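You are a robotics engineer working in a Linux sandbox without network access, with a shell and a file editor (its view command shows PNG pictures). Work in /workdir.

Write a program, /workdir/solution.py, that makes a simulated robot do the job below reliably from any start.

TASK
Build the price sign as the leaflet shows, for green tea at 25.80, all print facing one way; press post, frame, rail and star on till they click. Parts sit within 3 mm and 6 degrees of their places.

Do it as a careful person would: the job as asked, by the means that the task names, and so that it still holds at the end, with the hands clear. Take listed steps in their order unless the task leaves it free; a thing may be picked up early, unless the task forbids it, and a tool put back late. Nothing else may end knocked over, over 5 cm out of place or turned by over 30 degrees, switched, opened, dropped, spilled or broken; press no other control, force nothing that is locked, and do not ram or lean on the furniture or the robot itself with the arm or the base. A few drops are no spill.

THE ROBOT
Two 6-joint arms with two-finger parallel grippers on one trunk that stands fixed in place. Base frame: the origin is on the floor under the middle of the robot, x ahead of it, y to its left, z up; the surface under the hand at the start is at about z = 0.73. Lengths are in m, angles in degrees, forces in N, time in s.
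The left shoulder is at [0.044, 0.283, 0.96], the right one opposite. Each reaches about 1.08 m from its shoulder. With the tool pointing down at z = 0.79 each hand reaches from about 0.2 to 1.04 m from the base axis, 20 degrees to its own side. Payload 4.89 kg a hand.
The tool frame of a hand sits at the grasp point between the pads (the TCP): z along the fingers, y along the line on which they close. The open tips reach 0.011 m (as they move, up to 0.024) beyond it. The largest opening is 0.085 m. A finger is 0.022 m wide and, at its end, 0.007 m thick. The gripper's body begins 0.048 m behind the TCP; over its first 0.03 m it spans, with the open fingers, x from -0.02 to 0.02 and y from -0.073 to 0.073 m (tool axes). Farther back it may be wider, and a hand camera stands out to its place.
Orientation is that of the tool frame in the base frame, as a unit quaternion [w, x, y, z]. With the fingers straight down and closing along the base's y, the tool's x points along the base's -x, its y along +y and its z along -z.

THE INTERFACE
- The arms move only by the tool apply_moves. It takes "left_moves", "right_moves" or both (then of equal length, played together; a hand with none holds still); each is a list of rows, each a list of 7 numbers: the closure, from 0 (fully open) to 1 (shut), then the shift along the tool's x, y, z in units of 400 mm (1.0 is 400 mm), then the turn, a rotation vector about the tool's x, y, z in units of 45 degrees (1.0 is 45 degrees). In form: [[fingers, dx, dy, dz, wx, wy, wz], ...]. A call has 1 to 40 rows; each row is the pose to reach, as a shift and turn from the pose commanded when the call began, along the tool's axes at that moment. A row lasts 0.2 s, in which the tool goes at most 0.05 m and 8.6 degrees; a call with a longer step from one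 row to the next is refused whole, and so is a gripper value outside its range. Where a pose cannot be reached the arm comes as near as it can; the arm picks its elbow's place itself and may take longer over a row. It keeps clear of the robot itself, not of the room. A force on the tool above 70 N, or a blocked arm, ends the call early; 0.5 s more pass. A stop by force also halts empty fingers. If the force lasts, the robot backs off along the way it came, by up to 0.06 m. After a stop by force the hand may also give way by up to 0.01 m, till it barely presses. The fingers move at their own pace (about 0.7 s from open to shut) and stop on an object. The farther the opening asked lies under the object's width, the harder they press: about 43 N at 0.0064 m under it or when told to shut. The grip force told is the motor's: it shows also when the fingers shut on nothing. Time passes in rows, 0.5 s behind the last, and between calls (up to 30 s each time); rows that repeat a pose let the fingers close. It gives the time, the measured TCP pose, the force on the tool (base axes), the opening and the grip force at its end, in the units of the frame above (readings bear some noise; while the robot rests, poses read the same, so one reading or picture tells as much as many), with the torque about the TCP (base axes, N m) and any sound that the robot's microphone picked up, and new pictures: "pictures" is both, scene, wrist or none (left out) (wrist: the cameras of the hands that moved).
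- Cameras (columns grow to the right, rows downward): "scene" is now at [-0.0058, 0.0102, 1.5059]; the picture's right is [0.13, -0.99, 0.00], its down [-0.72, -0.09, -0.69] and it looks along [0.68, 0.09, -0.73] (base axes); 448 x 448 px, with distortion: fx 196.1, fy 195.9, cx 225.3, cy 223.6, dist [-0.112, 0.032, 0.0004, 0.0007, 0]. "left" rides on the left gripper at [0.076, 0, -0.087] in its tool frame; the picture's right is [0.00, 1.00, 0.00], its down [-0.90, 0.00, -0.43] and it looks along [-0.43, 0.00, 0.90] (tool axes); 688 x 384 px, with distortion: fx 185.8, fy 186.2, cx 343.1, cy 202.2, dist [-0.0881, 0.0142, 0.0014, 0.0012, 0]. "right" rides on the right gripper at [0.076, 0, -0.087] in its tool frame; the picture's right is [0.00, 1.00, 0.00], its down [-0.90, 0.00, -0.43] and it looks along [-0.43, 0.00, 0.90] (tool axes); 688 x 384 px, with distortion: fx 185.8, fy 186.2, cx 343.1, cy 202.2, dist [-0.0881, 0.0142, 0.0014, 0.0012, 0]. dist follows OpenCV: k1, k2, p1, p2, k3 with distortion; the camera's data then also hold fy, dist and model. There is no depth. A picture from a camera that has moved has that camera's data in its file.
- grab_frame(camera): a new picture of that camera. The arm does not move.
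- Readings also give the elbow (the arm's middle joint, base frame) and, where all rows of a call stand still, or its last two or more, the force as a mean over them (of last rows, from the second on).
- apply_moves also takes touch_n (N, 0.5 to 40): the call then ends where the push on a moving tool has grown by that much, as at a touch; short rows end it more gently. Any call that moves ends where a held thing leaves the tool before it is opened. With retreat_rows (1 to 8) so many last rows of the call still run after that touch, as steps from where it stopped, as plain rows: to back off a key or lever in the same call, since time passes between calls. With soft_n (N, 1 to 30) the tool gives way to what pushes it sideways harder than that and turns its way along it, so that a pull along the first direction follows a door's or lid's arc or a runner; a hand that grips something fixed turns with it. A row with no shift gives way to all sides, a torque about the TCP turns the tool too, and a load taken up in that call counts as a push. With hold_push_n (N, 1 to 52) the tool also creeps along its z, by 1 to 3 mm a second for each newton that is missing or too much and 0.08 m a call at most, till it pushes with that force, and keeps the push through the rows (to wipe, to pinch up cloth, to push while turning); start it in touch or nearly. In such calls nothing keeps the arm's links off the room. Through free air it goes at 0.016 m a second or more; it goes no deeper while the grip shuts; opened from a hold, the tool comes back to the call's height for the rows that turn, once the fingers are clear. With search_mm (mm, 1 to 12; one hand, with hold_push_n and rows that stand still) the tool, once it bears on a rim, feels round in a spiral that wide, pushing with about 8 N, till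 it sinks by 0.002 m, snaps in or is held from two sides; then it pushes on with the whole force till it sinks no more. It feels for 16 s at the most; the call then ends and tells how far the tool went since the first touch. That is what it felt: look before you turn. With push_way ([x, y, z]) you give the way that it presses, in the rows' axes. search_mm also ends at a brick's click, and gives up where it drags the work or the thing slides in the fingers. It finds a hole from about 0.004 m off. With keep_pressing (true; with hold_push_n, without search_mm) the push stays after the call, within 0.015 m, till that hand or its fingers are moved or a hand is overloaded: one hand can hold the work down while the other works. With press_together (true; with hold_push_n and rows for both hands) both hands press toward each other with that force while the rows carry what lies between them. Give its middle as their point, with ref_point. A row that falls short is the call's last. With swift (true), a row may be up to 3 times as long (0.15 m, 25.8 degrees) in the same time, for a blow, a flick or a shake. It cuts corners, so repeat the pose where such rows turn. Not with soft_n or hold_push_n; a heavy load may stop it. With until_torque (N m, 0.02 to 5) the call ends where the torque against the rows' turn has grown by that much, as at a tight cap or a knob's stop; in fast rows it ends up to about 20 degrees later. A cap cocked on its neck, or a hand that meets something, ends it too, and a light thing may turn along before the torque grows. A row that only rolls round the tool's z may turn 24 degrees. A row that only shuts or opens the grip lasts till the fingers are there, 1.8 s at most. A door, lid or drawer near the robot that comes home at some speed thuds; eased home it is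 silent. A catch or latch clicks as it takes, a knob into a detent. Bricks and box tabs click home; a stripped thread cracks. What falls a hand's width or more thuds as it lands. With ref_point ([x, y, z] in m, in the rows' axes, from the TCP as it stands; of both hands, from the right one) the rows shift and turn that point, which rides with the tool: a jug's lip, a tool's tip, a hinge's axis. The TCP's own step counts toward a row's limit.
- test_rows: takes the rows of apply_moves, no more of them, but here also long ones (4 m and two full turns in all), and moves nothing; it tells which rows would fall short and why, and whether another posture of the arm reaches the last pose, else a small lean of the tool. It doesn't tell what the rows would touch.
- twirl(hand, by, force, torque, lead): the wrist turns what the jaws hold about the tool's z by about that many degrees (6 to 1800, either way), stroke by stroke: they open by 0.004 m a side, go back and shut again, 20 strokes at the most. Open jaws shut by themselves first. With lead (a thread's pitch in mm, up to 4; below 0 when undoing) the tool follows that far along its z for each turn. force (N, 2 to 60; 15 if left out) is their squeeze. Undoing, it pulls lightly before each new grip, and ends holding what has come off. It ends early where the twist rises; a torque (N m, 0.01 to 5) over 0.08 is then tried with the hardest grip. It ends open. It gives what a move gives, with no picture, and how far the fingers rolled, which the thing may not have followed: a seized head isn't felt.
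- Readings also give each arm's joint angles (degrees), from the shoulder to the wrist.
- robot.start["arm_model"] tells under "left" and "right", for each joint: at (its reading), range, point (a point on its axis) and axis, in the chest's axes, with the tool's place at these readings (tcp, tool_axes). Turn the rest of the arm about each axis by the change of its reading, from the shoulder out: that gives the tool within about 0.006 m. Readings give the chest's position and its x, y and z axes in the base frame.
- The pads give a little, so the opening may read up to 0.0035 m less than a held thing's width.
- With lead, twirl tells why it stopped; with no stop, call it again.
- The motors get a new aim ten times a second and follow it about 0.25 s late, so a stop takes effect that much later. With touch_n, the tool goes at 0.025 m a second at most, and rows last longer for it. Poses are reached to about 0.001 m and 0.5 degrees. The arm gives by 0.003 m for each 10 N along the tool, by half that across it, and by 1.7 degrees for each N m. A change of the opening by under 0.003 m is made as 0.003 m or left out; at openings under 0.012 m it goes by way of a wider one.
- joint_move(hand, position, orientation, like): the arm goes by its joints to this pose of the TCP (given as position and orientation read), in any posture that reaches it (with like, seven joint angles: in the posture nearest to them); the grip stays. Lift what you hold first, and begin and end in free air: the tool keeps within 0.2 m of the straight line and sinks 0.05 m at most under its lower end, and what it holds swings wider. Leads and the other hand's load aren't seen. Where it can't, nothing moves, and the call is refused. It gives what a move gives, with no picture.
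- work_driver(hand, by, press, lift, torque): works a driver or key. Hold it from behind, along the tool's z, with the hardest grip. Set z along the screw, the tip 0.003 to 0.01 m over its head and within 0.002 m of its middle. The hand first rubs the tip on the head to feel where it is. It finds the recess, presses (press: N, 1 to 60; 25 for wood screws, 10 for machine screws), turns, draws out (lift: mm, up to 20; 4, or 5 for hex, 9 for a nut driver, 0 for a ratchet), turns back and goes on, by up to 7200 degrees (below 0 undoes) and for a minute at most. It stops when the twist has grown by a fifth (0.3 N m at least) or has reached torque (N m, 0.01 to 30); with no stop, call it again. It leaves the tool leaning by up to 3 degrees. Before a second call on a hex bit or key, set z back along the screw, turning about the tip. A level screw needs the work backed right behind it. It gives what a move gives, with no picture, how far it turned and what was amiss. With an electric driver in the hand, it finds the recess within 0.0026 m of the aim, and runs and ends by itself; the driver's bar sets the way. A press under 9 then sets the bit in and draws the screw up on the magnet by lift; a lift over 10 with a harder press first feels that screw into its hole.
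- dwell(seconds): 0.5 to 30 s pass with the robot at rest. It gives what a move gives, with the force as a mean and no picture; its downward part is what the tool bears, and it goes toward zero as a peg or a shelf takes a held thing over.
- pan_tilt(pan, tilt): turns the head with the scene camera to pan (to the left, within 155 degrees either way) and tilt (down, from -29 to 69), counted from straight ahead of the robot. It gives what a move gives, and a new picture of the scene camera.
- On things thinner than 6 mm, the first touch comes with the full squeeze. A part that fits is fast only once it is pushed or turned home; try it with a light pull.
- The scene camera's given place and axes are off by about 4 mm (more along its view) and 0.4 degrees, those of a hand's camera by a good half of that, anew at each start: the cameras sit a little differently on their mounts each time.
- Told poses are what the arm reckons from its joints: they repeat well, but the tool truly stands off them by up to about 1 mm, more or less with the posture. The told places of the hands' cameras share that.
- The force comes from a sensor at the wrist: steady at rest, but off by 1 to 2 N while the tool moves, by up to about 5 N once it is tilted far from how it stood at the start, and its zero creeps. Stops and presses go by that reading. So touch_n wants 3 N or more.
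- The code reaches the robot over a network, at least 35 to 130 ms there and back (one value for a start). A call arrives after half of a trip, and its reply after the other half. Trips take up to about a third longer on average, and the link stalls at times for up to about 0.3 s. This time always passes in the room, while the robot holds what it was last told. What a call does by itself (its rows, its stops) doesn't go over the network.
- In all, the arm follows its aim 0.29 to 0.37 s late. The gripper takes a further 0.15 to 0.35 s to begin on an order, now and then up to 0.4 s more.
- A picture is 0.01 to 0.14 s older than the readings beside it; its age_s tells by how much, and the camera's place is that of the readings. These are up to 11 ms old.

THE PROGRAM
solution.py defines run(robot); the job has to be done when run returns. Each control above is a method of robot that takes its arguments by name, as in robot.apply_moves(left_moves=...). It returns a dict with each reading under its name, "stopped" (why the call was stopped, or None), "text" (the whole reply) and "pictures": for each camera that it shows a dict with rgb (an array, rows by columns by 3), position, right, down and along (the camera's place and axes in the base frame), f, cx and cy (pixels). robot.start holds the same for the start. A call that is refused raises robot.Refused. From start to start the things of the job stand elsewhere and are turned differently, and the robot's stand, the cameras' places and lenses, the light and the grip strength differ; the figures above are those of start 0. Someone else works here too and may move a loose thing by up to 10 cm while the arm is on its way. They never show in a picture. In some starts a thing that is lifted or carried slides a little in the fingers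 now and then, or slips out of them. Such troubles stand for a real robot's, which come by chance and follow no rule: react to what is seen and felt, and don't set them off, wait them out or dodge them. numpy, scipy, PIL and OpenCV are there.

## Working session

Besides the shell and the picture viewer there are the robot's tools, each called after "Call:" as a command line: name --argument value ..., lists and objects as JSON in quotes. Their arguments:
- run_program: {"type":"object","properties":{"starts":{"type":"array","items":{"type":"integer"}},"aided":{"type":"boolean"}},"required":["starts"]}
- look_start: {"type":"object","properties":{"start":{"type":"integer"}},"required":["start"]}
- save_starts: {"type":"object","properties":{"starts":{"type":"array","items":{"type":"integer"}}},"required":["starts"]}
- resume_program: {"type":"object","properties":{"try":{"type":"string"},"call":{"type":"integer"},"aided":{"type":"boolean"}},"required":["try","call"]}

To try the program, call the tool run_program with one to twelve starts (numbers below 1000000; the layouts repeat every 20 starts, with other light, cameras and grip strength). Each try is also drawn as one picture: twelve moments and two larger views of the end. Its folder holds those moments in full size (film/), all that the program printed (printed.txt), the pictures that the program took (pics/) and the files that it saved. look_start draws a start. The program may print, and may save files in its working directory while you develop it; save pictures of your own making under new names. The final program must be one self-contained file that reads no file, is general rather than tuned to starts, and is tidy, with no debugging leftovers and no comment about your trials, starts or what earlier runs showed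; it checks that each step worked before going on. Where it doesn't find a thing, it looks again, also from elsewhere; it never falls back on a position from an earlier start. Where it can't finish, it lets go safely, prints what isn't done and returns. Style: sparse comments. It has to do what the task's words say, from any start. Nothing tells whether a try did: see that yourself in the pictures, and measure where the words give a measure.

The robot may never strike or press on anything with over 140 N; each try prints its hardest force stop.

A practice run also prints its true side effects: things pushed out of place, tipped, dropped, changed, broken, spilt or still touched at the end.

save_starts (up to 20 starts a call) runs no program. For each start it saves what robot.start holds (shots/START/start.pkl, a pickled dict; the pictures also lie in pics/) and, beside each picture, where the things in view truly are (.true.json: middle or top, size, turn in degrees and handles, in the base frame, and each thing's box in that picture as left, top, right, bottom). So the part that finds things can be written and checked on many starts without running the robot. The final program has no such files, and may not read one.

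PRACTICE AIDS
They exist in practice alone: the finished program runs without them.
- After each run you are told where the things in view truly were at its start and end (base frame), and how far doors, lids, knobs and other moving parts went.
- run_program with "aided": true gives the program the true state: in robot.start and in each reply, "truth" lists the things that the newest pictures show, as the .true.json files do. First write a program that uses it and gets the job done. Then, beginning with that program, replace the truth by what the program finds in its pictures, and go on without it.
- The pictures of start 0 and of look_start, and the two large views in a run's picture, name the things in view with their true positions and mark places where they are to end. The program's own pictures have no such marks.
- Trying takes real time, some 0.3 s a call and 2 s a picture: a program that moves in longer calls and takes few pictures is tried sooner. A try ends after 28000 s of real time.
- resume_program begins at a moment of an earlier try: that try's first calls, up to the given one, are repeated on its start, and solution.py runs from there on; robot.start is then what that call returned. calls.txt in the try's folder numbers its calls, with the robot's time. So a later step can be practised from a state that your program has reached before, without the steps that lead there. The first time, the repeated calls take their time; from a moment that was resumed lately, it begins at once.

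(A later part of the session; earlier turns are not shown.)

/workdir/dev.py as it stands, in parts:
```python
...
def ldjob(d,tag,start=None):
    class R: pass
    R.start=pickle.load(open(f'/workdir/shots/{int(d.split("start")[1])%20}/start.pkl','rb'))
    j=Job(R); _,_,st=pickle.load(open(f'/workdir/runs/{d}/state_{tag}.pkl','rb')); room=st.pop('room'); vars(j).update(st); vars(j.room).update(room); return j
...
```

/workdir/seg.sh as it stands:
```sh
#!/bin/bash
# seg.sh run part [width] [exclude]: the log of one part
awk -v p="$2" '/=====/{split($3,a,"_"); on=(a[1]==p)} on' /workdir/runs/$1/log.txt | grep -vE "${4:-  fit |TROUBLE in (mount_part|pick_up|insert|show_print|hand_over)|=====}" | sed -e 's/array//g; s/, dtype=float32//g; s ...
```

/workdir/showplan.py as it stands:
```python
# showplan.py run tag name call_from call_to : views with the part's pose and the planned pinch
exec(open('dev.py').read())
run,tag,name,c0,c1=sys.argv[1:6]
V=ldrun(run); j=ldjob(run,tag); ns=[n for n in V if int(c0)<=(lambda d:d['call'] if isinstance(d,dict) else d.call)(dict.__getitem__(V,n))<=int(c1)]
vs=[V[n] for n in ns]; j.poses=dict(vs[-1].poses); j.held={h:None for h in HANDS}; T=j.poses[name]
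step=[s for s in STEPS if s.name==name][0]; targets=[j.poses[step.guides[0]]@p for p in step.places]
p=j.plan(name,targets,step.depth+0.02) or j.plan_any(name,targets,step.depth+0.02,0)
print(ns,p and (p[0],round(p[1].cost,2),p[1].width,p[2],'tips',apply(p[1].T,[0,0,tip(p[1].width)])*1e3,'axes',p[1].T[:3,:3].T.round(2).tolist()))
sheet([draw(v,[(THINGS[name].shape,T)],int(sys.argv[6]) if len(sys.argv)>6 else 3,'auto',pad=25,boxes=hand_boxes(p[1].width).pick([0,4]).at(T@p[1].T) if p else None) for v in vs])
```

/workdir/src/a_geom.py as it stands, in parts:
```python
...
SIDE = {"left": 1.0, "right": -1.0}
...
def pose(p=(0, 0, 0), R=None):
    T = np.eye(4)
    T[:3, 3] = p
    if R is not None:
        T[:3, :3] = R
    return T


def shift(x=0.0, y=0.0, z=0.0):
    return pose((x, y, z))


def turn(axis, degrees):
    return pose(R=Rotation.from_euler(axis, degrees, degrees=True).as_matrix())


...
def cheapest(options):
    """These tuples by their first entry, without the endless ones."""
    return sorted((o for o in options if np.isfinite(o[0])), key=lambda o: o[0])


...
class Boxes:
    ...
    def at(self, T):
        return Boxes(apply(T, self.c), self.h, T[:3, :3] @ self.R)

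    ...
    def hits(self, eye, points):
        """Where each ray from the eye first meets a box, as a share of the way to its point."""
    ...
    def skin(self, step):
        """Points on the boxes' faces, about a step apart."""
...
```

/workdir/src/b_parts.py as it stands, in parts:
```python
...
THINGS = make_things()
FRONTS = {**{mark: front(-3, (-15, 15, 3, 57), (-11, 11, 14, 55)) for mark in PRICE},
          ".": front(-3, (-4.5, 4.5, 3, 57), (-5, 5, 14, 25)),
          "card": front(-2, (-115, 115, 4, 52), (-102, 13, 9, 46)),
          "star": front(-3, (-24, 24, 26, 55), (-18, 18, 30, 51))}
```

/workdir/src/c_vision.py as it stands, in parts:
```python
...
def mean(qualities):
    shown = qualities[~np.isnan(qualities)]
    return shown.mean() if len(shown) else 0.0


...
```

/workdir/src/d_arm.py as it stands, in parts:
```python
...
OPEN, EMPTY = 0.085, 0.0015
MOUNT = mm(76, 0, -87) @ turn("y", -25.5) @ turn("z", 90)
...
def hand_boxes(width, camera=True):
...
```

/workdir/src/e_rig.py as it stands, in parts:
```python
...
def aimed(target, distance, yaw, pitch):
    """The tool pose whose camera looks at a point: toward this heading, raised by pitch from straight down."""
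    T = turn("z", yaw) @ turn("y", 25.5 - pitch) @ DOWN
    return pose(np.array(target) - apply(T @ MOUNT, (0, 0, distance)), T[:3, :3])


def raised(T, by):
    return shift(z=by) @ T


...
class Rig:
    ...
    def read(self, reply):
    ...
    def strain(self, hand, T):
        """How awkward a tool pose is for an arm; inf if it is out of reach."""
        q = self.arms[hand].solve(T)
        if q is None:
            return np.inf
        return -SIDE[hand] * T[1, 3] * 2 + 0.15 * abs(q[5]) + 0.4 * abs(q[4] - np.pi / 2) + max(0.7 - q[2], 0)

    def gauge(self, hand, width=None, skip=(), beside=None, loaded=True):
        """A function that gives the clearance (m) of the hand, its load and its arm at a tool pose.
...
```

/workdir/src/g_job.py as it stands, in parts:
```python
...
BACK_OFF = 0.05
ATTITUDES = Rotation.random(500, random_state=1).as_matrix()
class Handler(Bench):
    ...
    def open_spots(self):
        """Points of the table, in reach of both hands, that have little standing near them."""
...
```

```bash
cd /workdir && ./seg.sh 016_start13 frame 200 | head -30; ./seg.sh 016_start14 frame 200 | head -16; ./seg.sh 016_start11 frame 200 | head -16; grep -h "post" runs/016_start*/log.txt | grep -E "handed|DELIB|took|GAVE" | cut -c1-160; grep -c "handed" runs/016*/log.txt
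```

```text
[119] refit frame 0.85 [846.7 289.9 816.4] yaw -97.8 lean 0.3 truth [0.848, 0.29, 0.813] -98.0
[119] refit frame 0.00 [846.7 289.9 816.4] yaw -97.8 lean 0.3 truth [0.848, 0.29, 0.813] -98.0
[119] refit frame 0.62 [874.6 286.1 816.7] yaw 82.2 lean 0.5 truth [0.848, 0.29, 0.813] -98.0
[122] refit frame 0.76 [847.4 290.2 815.9] yaw -97.9 lean 0.1 truth [0.848, 0.29, 0.813] -98.0
[125] took frame left cost 0.00 open 35 width 15.5 [ 0.3 -0.2 -0.4]
[127] DELIBERATE DROP frame [0.67 0.19 0.82]
[128] TRUTH moved sign frame [0.674, 0.188, 0.892] -134.0 -> [0.687, 0.143, 0.786] -113.0 90
[128] TRUTH moved peach tea card [0.694, 0.277, 0.766] -85.0 -> [0.693, 0.283, 0.766] -85.0 3
[130] TROUBLE in travel the frame has left the left hand
[141] search frame rest [1.05 1.24 0.57 0.5  0.37 0.54 0.39] [849.  289.7 744.3] yaw -98.0 lean 0.6 truth [0.848, 0.29, 0.747] -98.0
[141] search frame [0.27 0.31 0.28 0.33 0.27 0.26 0.3  0.3  1.15 0.72 0.84 0.26 0.04 0.15] [687.1 142.7 787.1] yaw -113.6 lean 90.6 truth [0.687, 0.143, 0.786] -113.0
[141] found again frame stray [687.1 142.7 787.1] yaw -113.6 lean 90.6 truth [0.687, 0.143, 0.786] -113.0
[146] refit frame 0.69 [687.1 142.9 786.8] yaw -113.6 lean 90.4 truth [0.687, 0.143, 0.786] -113.0
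[146] refit frame 0.00 [687.1 142.9 786.8] yaw -113.6 lean 90.4 truth [0.687, 0.143, 0.786] -113.0
[146] refit frame 0.44 [689.6 149.6 759.8] yaw 66.4 lean 90.6 truth [0.687, 0.143, 0.786] -113.0
[149] refit frame 0.68 [687.  142.8 786.5] yaw -113.5 lean 90.4 truth [0.687, 0.143, 0.786] -113.0
[152] TROUBLE in pinch the grip on the frame missed
[162] search frame [1.01 1.01 0.3  0.3  0.29 0.33 0.28 0.26 1.29 0.74 0.53 0.11 0.04 0.07] [688.  143.5 786.4] yaw -113.4 lean 89.6 truth [0.687, 0.144, 0.786] -113.0
[162] found again frame stray [688.  143.5 786.4] yaw -113.4 lean 89.6 truth [0.687, 0.144, 0.786] -113.0
[167] refit frame 0.71 [687.9 144.2 786.7] yaw -113.8 lean 90.1 truth [0.687, 0.144, 0.786] -113.0
[167] refit frame 0.00 [687.9 144.2 786.7] yaw -113.8 lean 90.1 truth [0.687, 0.144, 0.786] -113.0
[167] refit frame 0.36 [690.9 150.7 759.7] yaw 66.3 lean 90.1 truth [0.687, 0.144, 0.786] -113.0
[170] refit frame 0.69 [687.6 143.9 786.7] yaw -113.7 lean 90.2 truth [0.687, 0.144, 0.786] -113.0
[173] TROUBLE in pinch the grip on the frame missed
[182] search frame [0.96 0.96 0.39 0.3  0.41 0.33 0.34 0.37 0.66 0.46 0.39 0.35 0.3  0.25] [688.4 143.4 787.7] yaw -113.4 lean 90.1 truth [0.688, 0.144, 0.786] -113.0
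[182] found again frame stray [688.4 143.4 787.7] yaw -113.4 lean 90.1 truth [0.688, 0.144, 0.786] -113.0
[188] refit frame 0.68 [688.5 143.9 787.8] yaw -113.5 lean 90.7 truth [0.688, 0.144, 0.786] -113.0
[188] refit frame 0.00 [688.5 143.9 787.8] yaw -113.5 lean 90.7 truth [0.688, 0.144, 0.786] -113.0
[188] refit frame 0.63 [690.5 150.6 761.1] yaw 66.5 lean 91.4 truth [0.688, 0.144, 0.786] -113.0
[191] refit frame 0.67 [688.1 143.8 787.3] yaw -113.5 lean 90.4 truth [0.688, 0.144, 0.786] -113.0
[117] refit frame 0.83 [768.1 342.9 815.8] yaw -87.0 lean 0.5 truth [0.769, 0.343, 0.813] -87.0
[117] refit frame 0.00 [768.1 342.9 815.8] yaw -87.0 lean 0.5 truth [0.769, 0.343, 0.813] -87.0
[117] refit frame 0.55 [795.9 344.6 815.8] yaw 92.8 lean 0.3 truth [0.769, 0.343, 0.813] -87.0
[120] refit frame 0.79 [768.  342.8 816.4] yaw -87.0 lean 0.1 truth [0.769, 0.343, 0.813] -87.0
[123] took frame left cost 0.00 open 35 width 16.0 [0.5 0.  0.1]
[125] DELIBERATE DROP frame [0.7  0.28 0.81]
[126] TRUTH moved green tea card [0.678, 0.325, 0.766] -91.0 -> [0.671, 0.323, 0.766] -94.0 3
[126] TRUTH moved sign frame [0.705, 0.284, 0.884] -104.0 -> [0.755, 0.239, 0.777] -111.0 70
[126] TRUTH moved peach tea card [0.628, 0.325, 0.766] -91.0 -> [0.623, 0.326, 0.766] -94.0 0
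[126] TRUTH moved card rack [0.653, 0.325, 0.742] -91.0 -> [0.647, 0.324, 0.742] -94.0 0
[128] TROUBLE in travel the frame has left the left hand
[139] search frame rest [0.89 0.95 0.36 0.48 0.38 0.27 0.4 ] [771.  342.8 746. ] yaw -86.2 lean 0.5 truth [0.77, 0.342, 0.747] -86.0
[139] search frame [0.29 0.33 0.44 0.39 0.39 0.44 0.39 0.3  1.13 0.74 0.57 0.49 0.24 0.23] [756.6 238.6 776.6] yaw -110.8 lean 72.9 truth [0.755, 0.239, 0.774] -110.0
[139] found again frame stray [756.6 238.6 776.6] yaw -110.8 lean 72.9 truth [0.755, 0.239, 0.774] -110.0
[145] refit frame 0.61 [756.1 237.8 775.9] yaw -110.7 lean 73.4 truth [0.755, 0.239, 0.774] -110.0
[145] refit frame 0.00 [756.1 237.8 775.9] yaw -110.7 lean 73.4 truth [0.755, 0.239, 0.774] -110.0
[129] refit frame 0.88 [721.2 309.7 817. ] yaw -87.6 lean 0.4 truth [0.723, 0.309, 0.813] -88.0
[129] refit frame 0.00 [721.2 309.7 817. ] yaw -87.6 lean 0.4 truth [0.723, 0.309, 0.813] -88.0
[129] refit frame 0.59 [749.2 311.  817.3] yaw 92.3 lean 0.3 truth [0.723, 0.309, 0.813] -88.0
[132] refit frame 0.75 [722.2 309.2 816.3] yaw -87.4 lean 0.2 truth [0.723, 0.309, 0.813] -88.0
[135] took frame left cost 0.00 open 35 width 15.9 [ 0.4 -0.3 -0.3]
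[138] DELIBERATE DROP frame [0.65 0.23 0.82]
[139] TRUTH moved green tea card [0.632, 0.304, 0.766] -95.0 -> [0.619, 0.301, 0.766] -101.0 0
[139] TRUTH moved sign frame [0.647, 0.232, 0.886] -112.0 -> [0.7, 0.194, 0.773] -110.0 74
[139] TRUTH moved peach tea card [0.583, 0.308, 0.766] -95.0 -> [0.57, 0.311, 0.766] -101.0 0
[139] TRUTH moved card rack [0.608, 0.306, 0.742] -95.0 -> [0.595, 0.306, 0.742] -101.0 0
[141] TROUBLE in travel the frame has left the left hand
[152] search frame rest [0.88 0.96 0.47 0.53 0.35 0.34 0.36] [722.9 309.9 746.2] yaw -87.7 lean 0.1 truth [0.723, 0.309, 0.747] -88.0
[152] search frame [0.3  0.29 0.41 0.54 0.41 0.35 0.36 0.38 0.5  0.4  0.45 0.29 0.27 0.31] [667.6 217.8 808.7] yaw -110.6 lean 8.8 truth [0.7, 0.194, 0.773] -110.0
[152] found again frame stray [667.6 217.8 808.7] yaw -110.6 lean 8.8 truth [0.7, 0.194, 0.773] -110.0
[156] refit frame 0.00 [667.6 217.8 808.7] yaw -110.6 lean 8.8 truth [0.7, 0.194, 0.773] -110.0
[156] refit frame 0.00 [667.6 217.8 808.7] yaw -110.6 lean 8.8 truth [0.7, 0.194, 0.773] -110.0
[64] took post right cost 0.51 open 40 width 20.0 [-0.4 -0.7  0.1]
[66] DELIBERATE DROP post [ 0.65 -0.19  0.81]
[89] took post right cost 0.51 open 40 width 20.0 [ 0.5 -0.3 -0.4]
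[101] took post left cost 0.50 open 40 width 20.0 [ 2.3 -2.4  1. ]
[64] took post right cost 0.51 open 40 width 20.0 [ 0.2 -0.1  0.4]
[66] DELIBERATE DROP post [ 0.7  -0.1   0.85]
[93] took post left cost 0.51 open 40 width 20.0 [ 0.2  0.1 -0.4]
[105] took post right cost 0.50 open 40 width 20.0 [-0.1  0.4  0.1]
[64] took post right cost 0.00 open 40 width 20.0 [-1.4  1.   0.2]
[66] DELIBERATE DROP post [0.55 0.03 0.8 ]
[92] took post right cost 0.00 open 40 width 20.0 [-0.4  0.1 -0.3]
[65] took post right cost 1.32 open 31 width 20.0 [-0.4 -0.4  0.7]
[76] took post left cost 0.58 open 40 width 20.3 [-1.1 -1.1  2.2]
[89] took post right cost 0.30 open 40 width 20.0 [ 1.2 -1.2 -0.1]
[64] took post right cost 0.65 open 40 width 20.0 [ 0.1 -0.1  0.3]
[76] took post left cost 0.50 open 40 width 20.0 [-0.4 -0.1 -0.1]
[64] took post left cost 0.51 open 40 width 20.0 [-0.1  0.2  0.1]
[77] took post right cost 0.50 open 40 width 20.4 [-0.6 -1.3  0.7]
runs/016_start1/log.txt:4
runs/016_start11/log.txt:1
runs/016_start13/log.txt:0
runs/016_start14/log.txt:2
runs/016_start16/log.txt:5
runs/016_start8/log.txt:4
```

```bash
cd /workdir && ./seg.sh 016_start1 2 200 | head -40; echo; ./seg.sh 016_start1 8 200 | grep -vE "refit|search tile" | head -50
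```

```text
[263] refit 2 0.62 [ 472.5 -256.2  770.4] yaw -88.5 lean 0.4 truth [0.474, -0.256, 0.768] -88.0
[266] refit 2 0.72 [ 473.5 -256.2  769. ] yaw -88.6 lean 1.1 truth [0.474, -0.256, 0.768] -88.0
[269] took 2 right cost 0.40 open 26 width 6.0 [-0.3 -0.8 -0.4]
[271] DELIBERATE DROP 2 [ 0.53 -0.    0.96]
[272] TRUTH moved figure two tile [0.529, -0.002, 0.994] -157.0 -> [0.709, 0.059, 0.733] -63.0 90
[272]    reply {} None [] {'heard': 'thud, thud'}
[274] TROUBLE in travel the 2 has left the right hand
[286] search tile rack [1.12 1.14 0.34 0.42 0.32 0.27 0.24] [ 500.2 -202.   752.6] yaw -88.6 lean 0.1 truth [0.501, -0.201, 0.752] -88.0
[286] search 2 [0.43 0.27 1.3  1.29 1.29 1.28 1.23 1.13] [710.2  58.8 734.1] yaw -63.0 lean 89.3 truth [0.709, 0.059, 0.733] -63.0
[286] found again 2 stray [710.2  58.8 734.1] yaw -63.0 lean 89.3 truth [0.709, 0.059, 0.733] -63.0
[291] refit 2 0.76 [709.7  58.9 733.2] yaw -63.2 lean 90.0 truth [0.709, 0.059, 0.733] -63.0
[291] print 2 False [([0., 0.]), ([0., 0.]), ([-0.12, -0.11]), ([-0.12, -0.14])]
[294] refit 2 0.74 [709.7  59.  733.2] yaw -63.2 lean 90.0 truth [0.709, 0.059, 0.733] -63.0
[297] took 2 left cost 0.81 open 58 width 38.0 [ 0.3 -0.8  0.9]
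[298] met left None tool [0.71 0.06 0.79] z [ 0.01 -0.   -1.  ]
[298] met left None tool [0.71 0.06 0.79] z [ 0.01 -0.   -1.  ]
[298] met left None tool [0.71 0.06 0.79] z [ 0.01 -0.   -1.  ]
[298] met left None tool [0.71 0.06 0.79] z [ 0.01 -0.   -1.  ]
[298] met left None tool [0.71 0.06 0.79] z [ 0.01 -0.   -1.  ]
[298] met left None tool [0.71 0.06 0.79] z [ 0.01 -0.   -1.  ]
[298] met left None tool [0.71 0.06 0.79] z [ 0.01 -0.   -1.  ]
[298] met left None tool [0.71 0.06 0.79] z [ 0.01 -0.   -1.  ]
[298] met left None tool [0.71 0.06 0.79] z [ 0.01 -0.   -1.  ]
[298] met left None tool [0.71 0.06 0.79] z [ 0.01 -0.   -1.  ]
[298] met left None tool [0.71 0.06 0.79] z [ 0.01 -0.   -1.  ]
[298] met left None tool [0.71 0.06 0.79] z [ 0.01 -0.   -1.  ]
[298] GAVE UP 2 the print on the 2 cannot be read

[338] took 8 right cost 0.00 open 26 width 6.0 [-0.9 -0.7  0.2]
[340] DELIBERATE DROP 8 [ 0.46 -0.02  0.87]
[341] TRUTH moved figure eight tile [0.457, -0.021, 0.901] -126.0 -> [0.471, -0.028, 0.737] -131.0 86
[341] TRUTH moved point tile [0.491, -0.086, 0.741] -169.0 -> [0.493, -0.098, 0.741] -170.0 90
[341]    reply {} None [] {'heard': 'thud'}
[342] TRUTH moved figure eight tile [0.471, -0.028, 0.737] -131.0 -> [0.471, -0.028, 0.733] -130.0 90
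[343] TROUBLE in travel the 8 has left the right hand
[355] search 8 [ 0.41  0.33 -0.54 -0.55 -0.54 -0.61 -0.66 -0.67] None
[366] search 8 [ 0.42  0.3  -0.72 -0.76 -0.75 -0.72 -0.81 -0.82] None
[380] search 8 [ 0.47  0.3  -0.49 -0.48 -0.55 -0.49 -0.37 -0.43] [470.2 -95.2 769.5] yaw -93.3 lean 7.8 truth [0.471, -0.028, 0.733] -130.0
[380] found again 8 known [470.2 -95.2 769.5] yaw -93.3 lean 7.8 truth [0.471, -0.028, 0.733] -130.0
[382] TROUBLE in close_up the 8 is not where it was
[393] search 8 [ 0.44  0.49 -0.6  -0.58 -0.59 -0.61 -0.64 -0.67] [ 471.7 -100.2  768.5] yaw -92.1 lean 9.4 truth [0.471, -0.028, 0.733] -130.0
[393] found again 8 known [ 471.7 -100.2  768.5] yaw -92.1 lean 9.4 truth [0.471, -0.028, 0.733] -130.0
[397] TROUBLE in close_up the 8 is not where it was
[405] search 8 [0.4  0.55 1.47 1.48 1.48 1.48 1.45 1.45] [470.6 -27.8 734.9] yaw 49.6 lean 89.5 truth [0.471, -0.028, 0.733] -130.0
[405] found again 8 stray [470.6 -27.8 734.9] yaw 49.6 lean 89.5 truth [0.471, -0.028, 0.733] -130.0
[411] print 8 True [([0.67, 0.59]), ([0.23, 0.26]), ([0., 0.]), ([0., 0.])]
[417] took 8 right cost 1.72 open 49 width 38.0 [ 0.8 -0.4  0.1]
[420] met right 0 tool [ 0.61 -0.02  1.  ] z [ 0.53  0.61 -0.6 ]
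[428] took 8 left cost 0.45 open 26 width 6.0 [-0.6  3.1 -0.4]
[431] handed over to left {'left': 0.006, 'right': 0.0468}
[431] met left None tool [0.64 0.03 1.  ] z [-0.47 -0.76 -0.46]
[431] met left None tool [0.64 0.03 1.  ] z [-0.47 -0.76 -0.46]
[431] met left None tool [0.64 0.03 1.  ] z [-0.47 -0.76 -0.46]
[431] met left None tool [0.64 0.03 1.  ] z [-0.47 -0.76 -0.46]
[431] GAVE UP 8 the other hand cannot take the 8
[436] TRUTH moved figure eight tile [0.641, 0.16, 0.746] 147.0 -> [0.644, 0.166, 0.733] 151.0 90
[436] TRUTH moved frame rest [0.696, 0.358, 0.747] -90.0 -> [0.701, 0.388, 0.747] -85.0 0
```

```bash
cd /workdir && cat > t8.py <<'E'
exec(open('dev.py').read())
j=ldjob('016_start1','2_1'); name='2'; hand='left'; other='right'
print(j.held, j.unread, j.stray)
E
OMP_NUM_THREADS=1 python3 t8.py; ls runs/016_start1/ | grep state | tr '\n' ' '
```

```text
{'left': ('2', array([[ 0.    , -1.    , -0.    ,  0.    ],
       [-0.0052,  0.    , -1.    ,  0.0208],
       [ 1.    ,  0.    , -0.0052,  0.0302],
       [ 0.    ,  0.    ,  0.    ,  1.    ]])), 'right': None} {'2'} {'2', 'post', '.'}
state_..pkl state_._1.pkl state_._2.pkl state_._3.pkl state_._4.pkl state_._5.pkl state_0.pkl state_2.pkl state_2_1.pkl state_2_2.pkl state_2_3.pkl state_2_4.pkl state_2_5.pkl state_5.pkl state_8.pkl state_8_1.pkl state_8_2.pkl state_8_3.pkl state_8_4.pkl state_8_5.pkl state_card.pkl state_end.pkl state_frame.pkl state_post.pkl state_rail.pkl state_star.pkl state_yuan.pkl 
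```

```bash
cd /workdir && cat > t8.py <<'E'
exec(open('dev.py').read())
j=ldjob('016_start1','2_1'); name='2'; hand='left'; other='right'; self=j
face=FRONTS[name][0]; distance=0.16+0.2*np.ptp(face,axis=0).max(); grip=j.held[hand][1]
for side in (90,-90):
  for pitches in ((20,40),(-20,-35)):
    looks=[pose(face.mean(0))@turn('x',side)@aimed((0,0,0),distance,yaw,pitch) for pitch in pitches for yaw in (0,90,180,270)]
    own=hand_boxes(self.width[hand]).at(grip)
    print(side,pitches,[round(np.mean(own.hits((T@MOUNT)[:3,3],face[::7])>1),2) for T in looks],[round(np.degrees(np.arccos(T[:3,2]@grip[:3,2]))) for T in looks])
    looks=[T for T in looks if np.mean(own.hits((T@MOUNT)[:3,3],face[::7])>1)>0.5]
    places=[raised(shift(*spot),height) for spot in self.open_spots() for height in (0.16,0.25,0.34)]
    centred=shift(*-THINGS[name].skin.mean(0)); n=0; options=[]
    for (k,partner),R in itertools.product(enumerate(looks),ATTITUDES):
        ways=np.array([R@grip[:3,2],R@partner[:3,2]])
        if ways[:,2].max()<0.3 and ways[:,0].min()>-0.5 and SIDE[hand]*(ways[0,1]-ways[1,1])<0.3:
            n+=1
            for P in (place@pose(R=R)@centred for place in places):
                options.append((self.strain(hand,P@grip)+self.strain(other,P@partner),k,P))
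    print(n,len(cheapest(options)))
    mine,theirs=self.gauge(hand),self.gauge(other,OPEN); backs=[shift(z=-d) for d in (0,BACK_OFF,2*BACK_OFF)]
    for _,k,P in cheapest(options)[:12]:
        beside=self.gauge(other,OPEN,[name],P@grip)
        print(k,np.round([mine(P@grip@B) for B in backs],3),np.round([theirs(P@looks[k]@B) for B in backs],3),np.round([beside(P@looks[k]@B) for B in backs],3))
E
OMP_NUM_THREADS=1 python3 t8.py
```

```text
90 (20, 40) [np.float64(1.0), np.float64(1.0), np.float64(1.0), np.float64(1.0), np.float64(1.0), np.float64(1.0), np.float64(1.0), np.float64(1.0)] [174, 174, 174, 175, 165, 166, 165, 165]
186 36
5 [-0.006 -0.003  0.017] [ 0.002  0.001 -0.035] [ 0.002  0.001 -0.035]
5 [0.004 0.042 0.057] [ 0.054  0.008 -0.035] [ 0.054  0.008 -0.035]
5 [0.092 0.119 0.137] [ 0.054  0.008 -0.035] [ 0.054  0.008 -0.035]
4 [0.017 0.02  0.043] [ 0.062  0.023 -0.02 ] [ 0.061  0.023 -0.02 ]
4 [0.098 0.108 0.13 ] [ 0.068  0.023 -0.02 ] [ 0.061  0.023 -0.02 ]
5 [0.024 0.044 0.05 ] [ 0.047  0.003 -0.039] [ 0.047  0.003 -0.039]
5 [0.08  0.107 0.135] [ 0.047  0.003 -0.039] [ 0.047  0.003 -0.039]
1 [ 0.099 -1.    -1.   ] [ 0.076  0.118 -1.   ] [ 0.058  0.107 -1.   ]
4 [0.009 0.011 0.033] [ 0.054  0.01  -0.034] [ 0.054  0.01  -0.034]
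4 [0.094 0.1   0.117] [ 0.056  0.011 -0.033] [ 0.056  0.011 -0.033]
4 [0.013 0.016 0.038] [ 0.051  0.006 -0.036] [ 0.051  0.006 -0.036]
4 [0.09  0.098 0.117] [ 0.053  0.009 -0.032] [ 0.053  0.009 -0.032]
90 (-20, -35) [np.float64(1.0), np.float64(1.0), np.float64(1.0), np.float64(1.0), np.float64(1.0), np.float64(1.0), np.float64(1.0), np.float64(1.0)] [134, 134, 134, 135, 119, 119, 119, 120]
250 327
5 [0.159 0.136 0.104] [0.039 0.056 0.088] [0.039 0.056 0.088]
5 [0.083 0.076 0.034] [0.006 0.025 0.034] [0.006 0.025 0.034]
5 [0.107 0.076 0.034] [0.072 0.079 0.108] [0.049 0.079 0.108]
5 [0.119 0.076 0.034] [0.143 0.164 0.195] [0.049 0.098 0.147]
1 [0.083 0.076 0.034] [-0.003  0.007  0.026] [-0.003  0.007  0.026]
1 [0.107 0.076 0.034] [0.045 0.052 0.078] [0.045 0.052 0.078]
1 [0.119 0.076 0.034] [0.122 0.14  0.165] [0.051 0.1   0.149]
5 [0.053 0.05  0.01 ] [0.066 0.073 0.101] [0.049 0.073 0.101]
1 [0.069 0.058 0.013] [-0.001  0.018  0.037] [-0.001  0.018  0.037]
1 [0.104 0.058 0.013] [0.044 0.053 0.083] [0.044 0.053 0.083]
6 [0.083 0.081 0.04 ] [0.014 0.035 0.048] [0.014 0.035 0.048]
6 [0.108 0.081 0.04 ] [0.073 0.083 0.111] [0.045 0.083 0.111]
-90 (20, 40) [np.float64(0.0), np.float64(0.0), np.float64(0.0), np.float64(0.0), np.float64(0.0), np.float64(0.0), np.float64(0.0), np.float64(1.0)] [6, 6, 6, 5, 15, 14, 15, 15]
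224 703
0 [0.056 0.069 0.099] [0.077 0.098 0.131] [-0.05  -0.052 -0.049]
0 [0.1   0.125 0.158] [0.119 0.16  0.205] [-0.05  -0.052 -0.049]
0 [0.154 0.192 0.235] [0.193 0.224 0.224] [-0.05  -0.052 -0.049]
0 [0.073 0.097 0.106] [0.115 0.135 0.169] [-0.05  -0.052 -0.049]
0 [0.1   0.125 0.162] [0.142 0.184 0.208] [-0.05  -0.052 -0.049]
0 [0.153 0.195 0.246] [0.208 0.21  0.208] [-0.05  -0.052 -0.049]
0 [0.075 0.098 0.125] [0.086 0.11  0.146] [-0.05  -0.052 -0.049]
0 [0.107 0.138 0.176] [0.128 0.172 0.214] [-0.05  -0.052 -0.049]
0 [0.16  0.203 0.239] [0.203 0.216 0.214] [-0.05  -0.052 -0.049]
0 [0.007 0.036 0.056] [0.01  0.041 0.09 ] [-0.05  -0.052 -0.049]
0 [0.048 0.088 0.135] [0.082 0.13  0.18 ] [-0.05  -0.052 -0.049]
0 [0.125 0.173 0.212] [0.171 0.22  0.22 ] [-0.05  -0.052 -0.049]
-90 (-20, -35) [np.float64(0.0), np.float64(0.0), np.float64(0.0), np.float64(0.0), np.float64(0.0), np.float64(1.0), np.float64(0.0), np.float64(1.0)] [46, 46, 46, 45, 61, 61, 61, 60]
197 572
0 [0.044 0.065 0.091] [0.105 0.143 0.188] [0.028 0.062 0.082]
0 [-0.002  0.006 -0.   ] [0.082 0.104 0.14 ] [0.028 0.062 0.082]
0 [0.045 0.044 0.077] [0.118 0.163 0.204] [0.028 0.062 0.082]
0 [0.004 0.023 0.052] [0.109 0.151 0.197] [0.028 0.062 0.082]
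0 [0.086 0.108 0.139] [0.189 0.218 0.217] [0.028 0.062 0.082]
0 [-0.002  0.001  0.   ] [0.078 0.099 0.136] [0.028 0.062 0.082]
0 [0.045 0.042 0.074] [0.115 0.16  0.208] [0.028 0.062 0.082]
0 [0.108 0.131 0.164] [ 0.191  0.212 -1.   ] [ 0.028  0.062 -1.   ]
0 [0.02  0.032 0.042] [0.118 0.155 0.189] [0.028 0.062 0.082]
0 [0.048 0.088 0.096] [0.16  0.202 0.201] [0.028 0.062 0.082]
0 [0.134 0.156 0.126] [0.207 0.204 0.201] [0.028 0.062 0.082]
0 [-0.001  0.002 -0.002] [0.075 0.091 0.127] [0.028 0.062 0.082]
```

```bash
cd /workdir && python3 -c "import mujoco" ; python3 -c "import pybullet"; ./seg.sh 016_start1 . 200 | grep -vE "search tile" | head -40; ./seg.sh 016_start16 star 200 | grep -vE "search (tile|star) rack" | head -30
```

```text
[153] refit . 0.64 [ 473.  -201.8  769.5] yaw -88.3 lean 0.4 truth [0.474, -0.202, 0.768] -88.0
[156] refit . 0.61 [ 472.8 -201.8  769. ] yaw -88.4 lean 1.6 truth [0.474, -0.202, 0.768] -88.0
[159] took . right cost 0.00 open 26 width 6.0 [ 0.  -1.  -0.1]
[162] DELIBERATE DROP . [ 0.47 -0.08  0.87]
[163] TRUTH moved point tile [0.47, -0.083, 0.902] -127.0 -> [0.492, -0.086, 0.741] -169.0 90
[165] TROUBLE in travel the . has left the right hand
[176] search . [0.31 0.27 0.57 0.55 0.59 0.6  0.54 0.59] [499.1 -83.7 737.7] yaw -146.2 lean 77.4 truth [0.492, -0.086, 0.741] -169.0
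[176] found again . stray [499.1 -83.7 737.7] yaw -146.2 lean 77.4 truth [0.492, -0.086, 0.741] -169.0
[182] refit . 0.63 [497.  -82.8 735.7] yaw -153.8 lean 80.2 truth [0.492, -0.086, 0.741] -169.0
[182] print . True [([-0.14,  0.21]), ([0., 0.]), ([0., 0.]), ([0., 0.])]
[192] search . [1.12 1.11 0.39 0.37 0.36 0.36 0.09 0.1 ] [494.  -84.8 736.3] yaw -163.6 lean 99.5 truth [0.492, -0.086, 0.741] -169.0
[192] found again . stray [494.  -84.8 736.3] yaw -163.6 lean 99.5 truth [0.492, -0.086, 0.741] -169.0
[198] refit . 0.70 [493.  -85.4 737.9] yaw -167.6 lean 96.8 truth [0.492, -0.086, 0.741] -169.0
[198] print . True [([0.24, 0.18]), ([-0.38, -0.3 ]), ([0., 0.]), ([0., 0.])]
[206] search . [1.14 1.15 1.13 1.13 1.11 1.11 1.14 1.13] [491.6 -86.1 742.3] yaw -169.3 lean 90.6 truth [0.492, -0.086, 0.741] -169.0
[206] found again . stray [491.6 -86.1 742.3] yaw -169.3 lean 90.6 truth [0.492, -0.086, 0.741] -169.0
[212] refit . 0.83 [491.6 -86.  742.4] yaw -169.6 lean 89.7 truth [0.492, -0.086, 0.741] -169.0
[212] print . True [([0.29, 0.22]), ([-0.32, -0.29]), ([0., 0.]), ([0., 0.])]
[223] search . [1.08 1.07 0.07 0.12 0.1  0.11 0.05 0.07] [492.3 -86.2 741.5] yaw -169.5 lean 90.3 truth [0.492, -0.086, 0.741] -169.0
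[223] found again . stray [492.3 -86.2 741.5] yaw -169.5 lean 90.3 truth [0.492, -0.086, 0.741] -169.0
[229] refit . 0.61 [492.2 -86.1 741.6] yaw -169.3 lean 89.4 truth [0.492, -0.086, 0.741] -169.0
[229] print . True [([0.37, 0.21]), ([-0.3 , -0.25]), ([0., 0.]), ([0., 0.])]
[240] search . [1.06 1.06 1.02 0.99 0.99 1.01 0.99 0.97] [492.4 -86.3 741.2] yaw -169.3 lean 89.5 truth [0.492, -0.086, 0.741] -169.0
[240] found again . stray [492.4 -86.3 741.2] yaw -169.3 lean 89.5 truth [0.492, -0.086, 0.741] -169.0
[246] refit . 0.73 [492.4 -86.  741. ] yaw -169.6 lean 89.0 truth [0.492, -0.086, 0.741] -169.0
[246] print . True [([0.32, 0.2 ]), ([-0.29, -0.25]), ([0., 0.]), ([0., 0.])]
[254] search . [1.12 1.12 1.16 1.16 1.17 1.16 1.16 1.14] [491.5 -85.9 743.8] yaw 10.0 lean 88.9 truth [0.492, -0.086, 0.741] -169.0
[254] found again . stray [491.5 -85.9 743.8] yaw 10.0 lean 88.9 truth [0.492, -0.086, 0.741] -169.0
[260] refit . 0.79 [491.4 -85.6 742.8] yaw 10.1 lean 87.7 truth [0.492, -0.086, 0.741] -169.0
[260] print . True [([0.29, 0.25]), ([-0.32, -0.29]), ([0., 0.]), ([0., 0.])]
[260] GAVE UP . no way to take the .
[611] refit star 0.65 [ 695.7 -250.1  772.5] yaw -89.9 lean 0.0 truth [0.695, -0.25, 0.772] -90.0
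[614] refit star 0.70 [ 695.3 -250.1  772.7] yaw -90.0 lean 0.0 truth [0.695, -0.25, 0.772] -90.0
[617] took star right cost 0.00 open 26 width 6.0 [-1.  -0.2  0.8]
[619] DELIBERATE DROP star [ 0.62 -0.17  0.88]
[620] TRUTH moved orange star [0.621, -0.172, 0.912] -117.0 -> [0.645, -0.243, 0.741] 34.0 85
[620]    reply {} None [] {'heard': 'thud'}
[622] TROUBLE in travel the star has left the right hand
[632] search star [0.28 0.28 0.37 0.33 0.36 0.36 0.3  0.31 0.13 0.12 0.04 0.06 0.05 0.04] None
[641] search star [ 0.33  0.28  0.39  0.34  0.36  0.37  0.28  0.3   0.01  0.04 -0.05 -0.03  0.    0.  ] None
[655] search star [0.32 0.27 0.44 0.42 0.4  0.42 0.27 0.28 0.56 0.6  0.2  0.14 0.09 0.07] [ 645.1 -243.8  741. ] yaw -146.0 lean 85.2 truth [0.645, -0.243, 0.741] 34.0
[655] found again star stray [ 645.1 -243.8  741. ] yaw -146.0 lean 85.2 truth [0.645, -0.243, 0.741] 34.0
[659] refit star 0.54 [ 644.9 -243.7  741.4] yaw -145.9 lean 85.2 truth [0.645, -0.243, 0.741] 34.0
[659] print star False [([0., 0.]), ([-0.13, -0.14])]
[662] refit star 0.57 [ 645.1 -243.5  741.1] yaw 34.1 lean 85.2 truth [0.645, -0.243, 0.741] 34.0
[665] TRUTH moved orange star [0.645, -0.243, 0.741] 34.0 -> [0.638, -0.236, 0.74] 24.0 86
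[665] TRUTH moved post rack [0.695, -0.215, 0.742] -90.0 -> [0.691, -0.207, 0.742] -91.0 0
[667] TROUBLE in pinch the grip on the star missed
[677] search star [ 0.9   0.84  0.32  0.3   0.27  0.27  0.34  0.26  0.06  0.05  0.31 -0.01 -0.05 -0.05] [ 638.9 -236.7  740.3] yaw 24.1 lean 86.4 truth [0.638, -0.236, 0.74] 24.0
[677] found again star stray [ 638.9 -236.7  740.3] yaw 24.1 lean 86.4 truth [0.638, -0.236, 0.74] 24.0
[682] refit star 0.59 [ 639.  -236.3  740.7] yaw 23.8 lean 86.9 truth [0.638, -0.236, 0.74] 24.0
[682] print star False [([0., 0.]), ([-0.14, -0.15])]
[685] refit star 0.63 [ 639.2 -236.7  741.1] yaw 23.9 lean 86.8 truth [0.638, -0.236, 0.74] 24.0
[688] TRUTH moved orange star [0.638, -0.236, 0.74] 24.0 -> [0.623, -0.246, 0.743] 34.0 90
[688] TRUTH moved post rack [0.691, -0.207, 0.742] -91.0 -> [0.686, -0.212, 0.742] -91.0 0
[688] TRUTH moved tile rack [0.569, -0.304, 0.752] -81.0 -> [0.559, -0.308, 0.752] -78.0 0
[688] TRUTH moved figure nine tile [0.601, -0.329, 0.79] -81.0 -> [0.593, -0.331, 0.79] -78.0 0
[688] TRUTH moved figure three tile [0.533, -0.255, 0.768] -81.0 -> [0.52, -0.261, 0.768] -78.0 4
[689] TRUTH moved orange star [0.623, -0.246, 0.743] 34.0 -> [0.624, -0.248, 0.739] 34.0 89
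[690] TROUBLE in pinch the grip on the star missed
[699] search star [1.01 0.43 0.45 0.48 0.54 0.55 0.28 0.26 1.09 0.71 1.04 0.82 0.5  0.57] [ 623.5 -249.4  742.6] yaw 33.9 lean 96.3 truth [0.624, -0.248, 0.739] 34.0Traceback (most recent call last):
  File "<string>", line 1, in <module>
    import pybullet
ModuleNotFoundError: No module named 'pybullet'
```

```bash
cd /workdir && python3 -c "import mujoco; print(mujoco.__version__)"; sed -n '662,668p;686,691p' runs/016_start16/calls.txt | cut -c1-220; OMP_NUM_THREADS=1 python3 showplan.py 016_start16 star_1 star 656 662 4
```

```text
3.10.0
662 1218.0 s grab_frame
663 1219.0 s apply_moves
664 1221.5 s apply_moves
665 1223.3 s apply_moves
666 1225.2 s apply_moves
667 1226.3 s apply_moves
668 1228.5 s apply_moves
686 1298.5 s apply_moves
687 1300.8 s apply_moves
688 1302.5 s apply_moves
689 1304.7 s apply_moves
690 1305.8 s apply_moves
691 1307.9 s apply_moves
[186, 187, 188] ('right', np.float64(3.13), np.float64(0.023000000000000003), np.float64(0.043000000000000003), 'tips', array([25.    ,  4.2488, 40.5   ]), 'axes', [[0.91, -0.42, 0.0], [0.0, 0.0, 1.0], [-0.42, -0.91, 0.0]])
```

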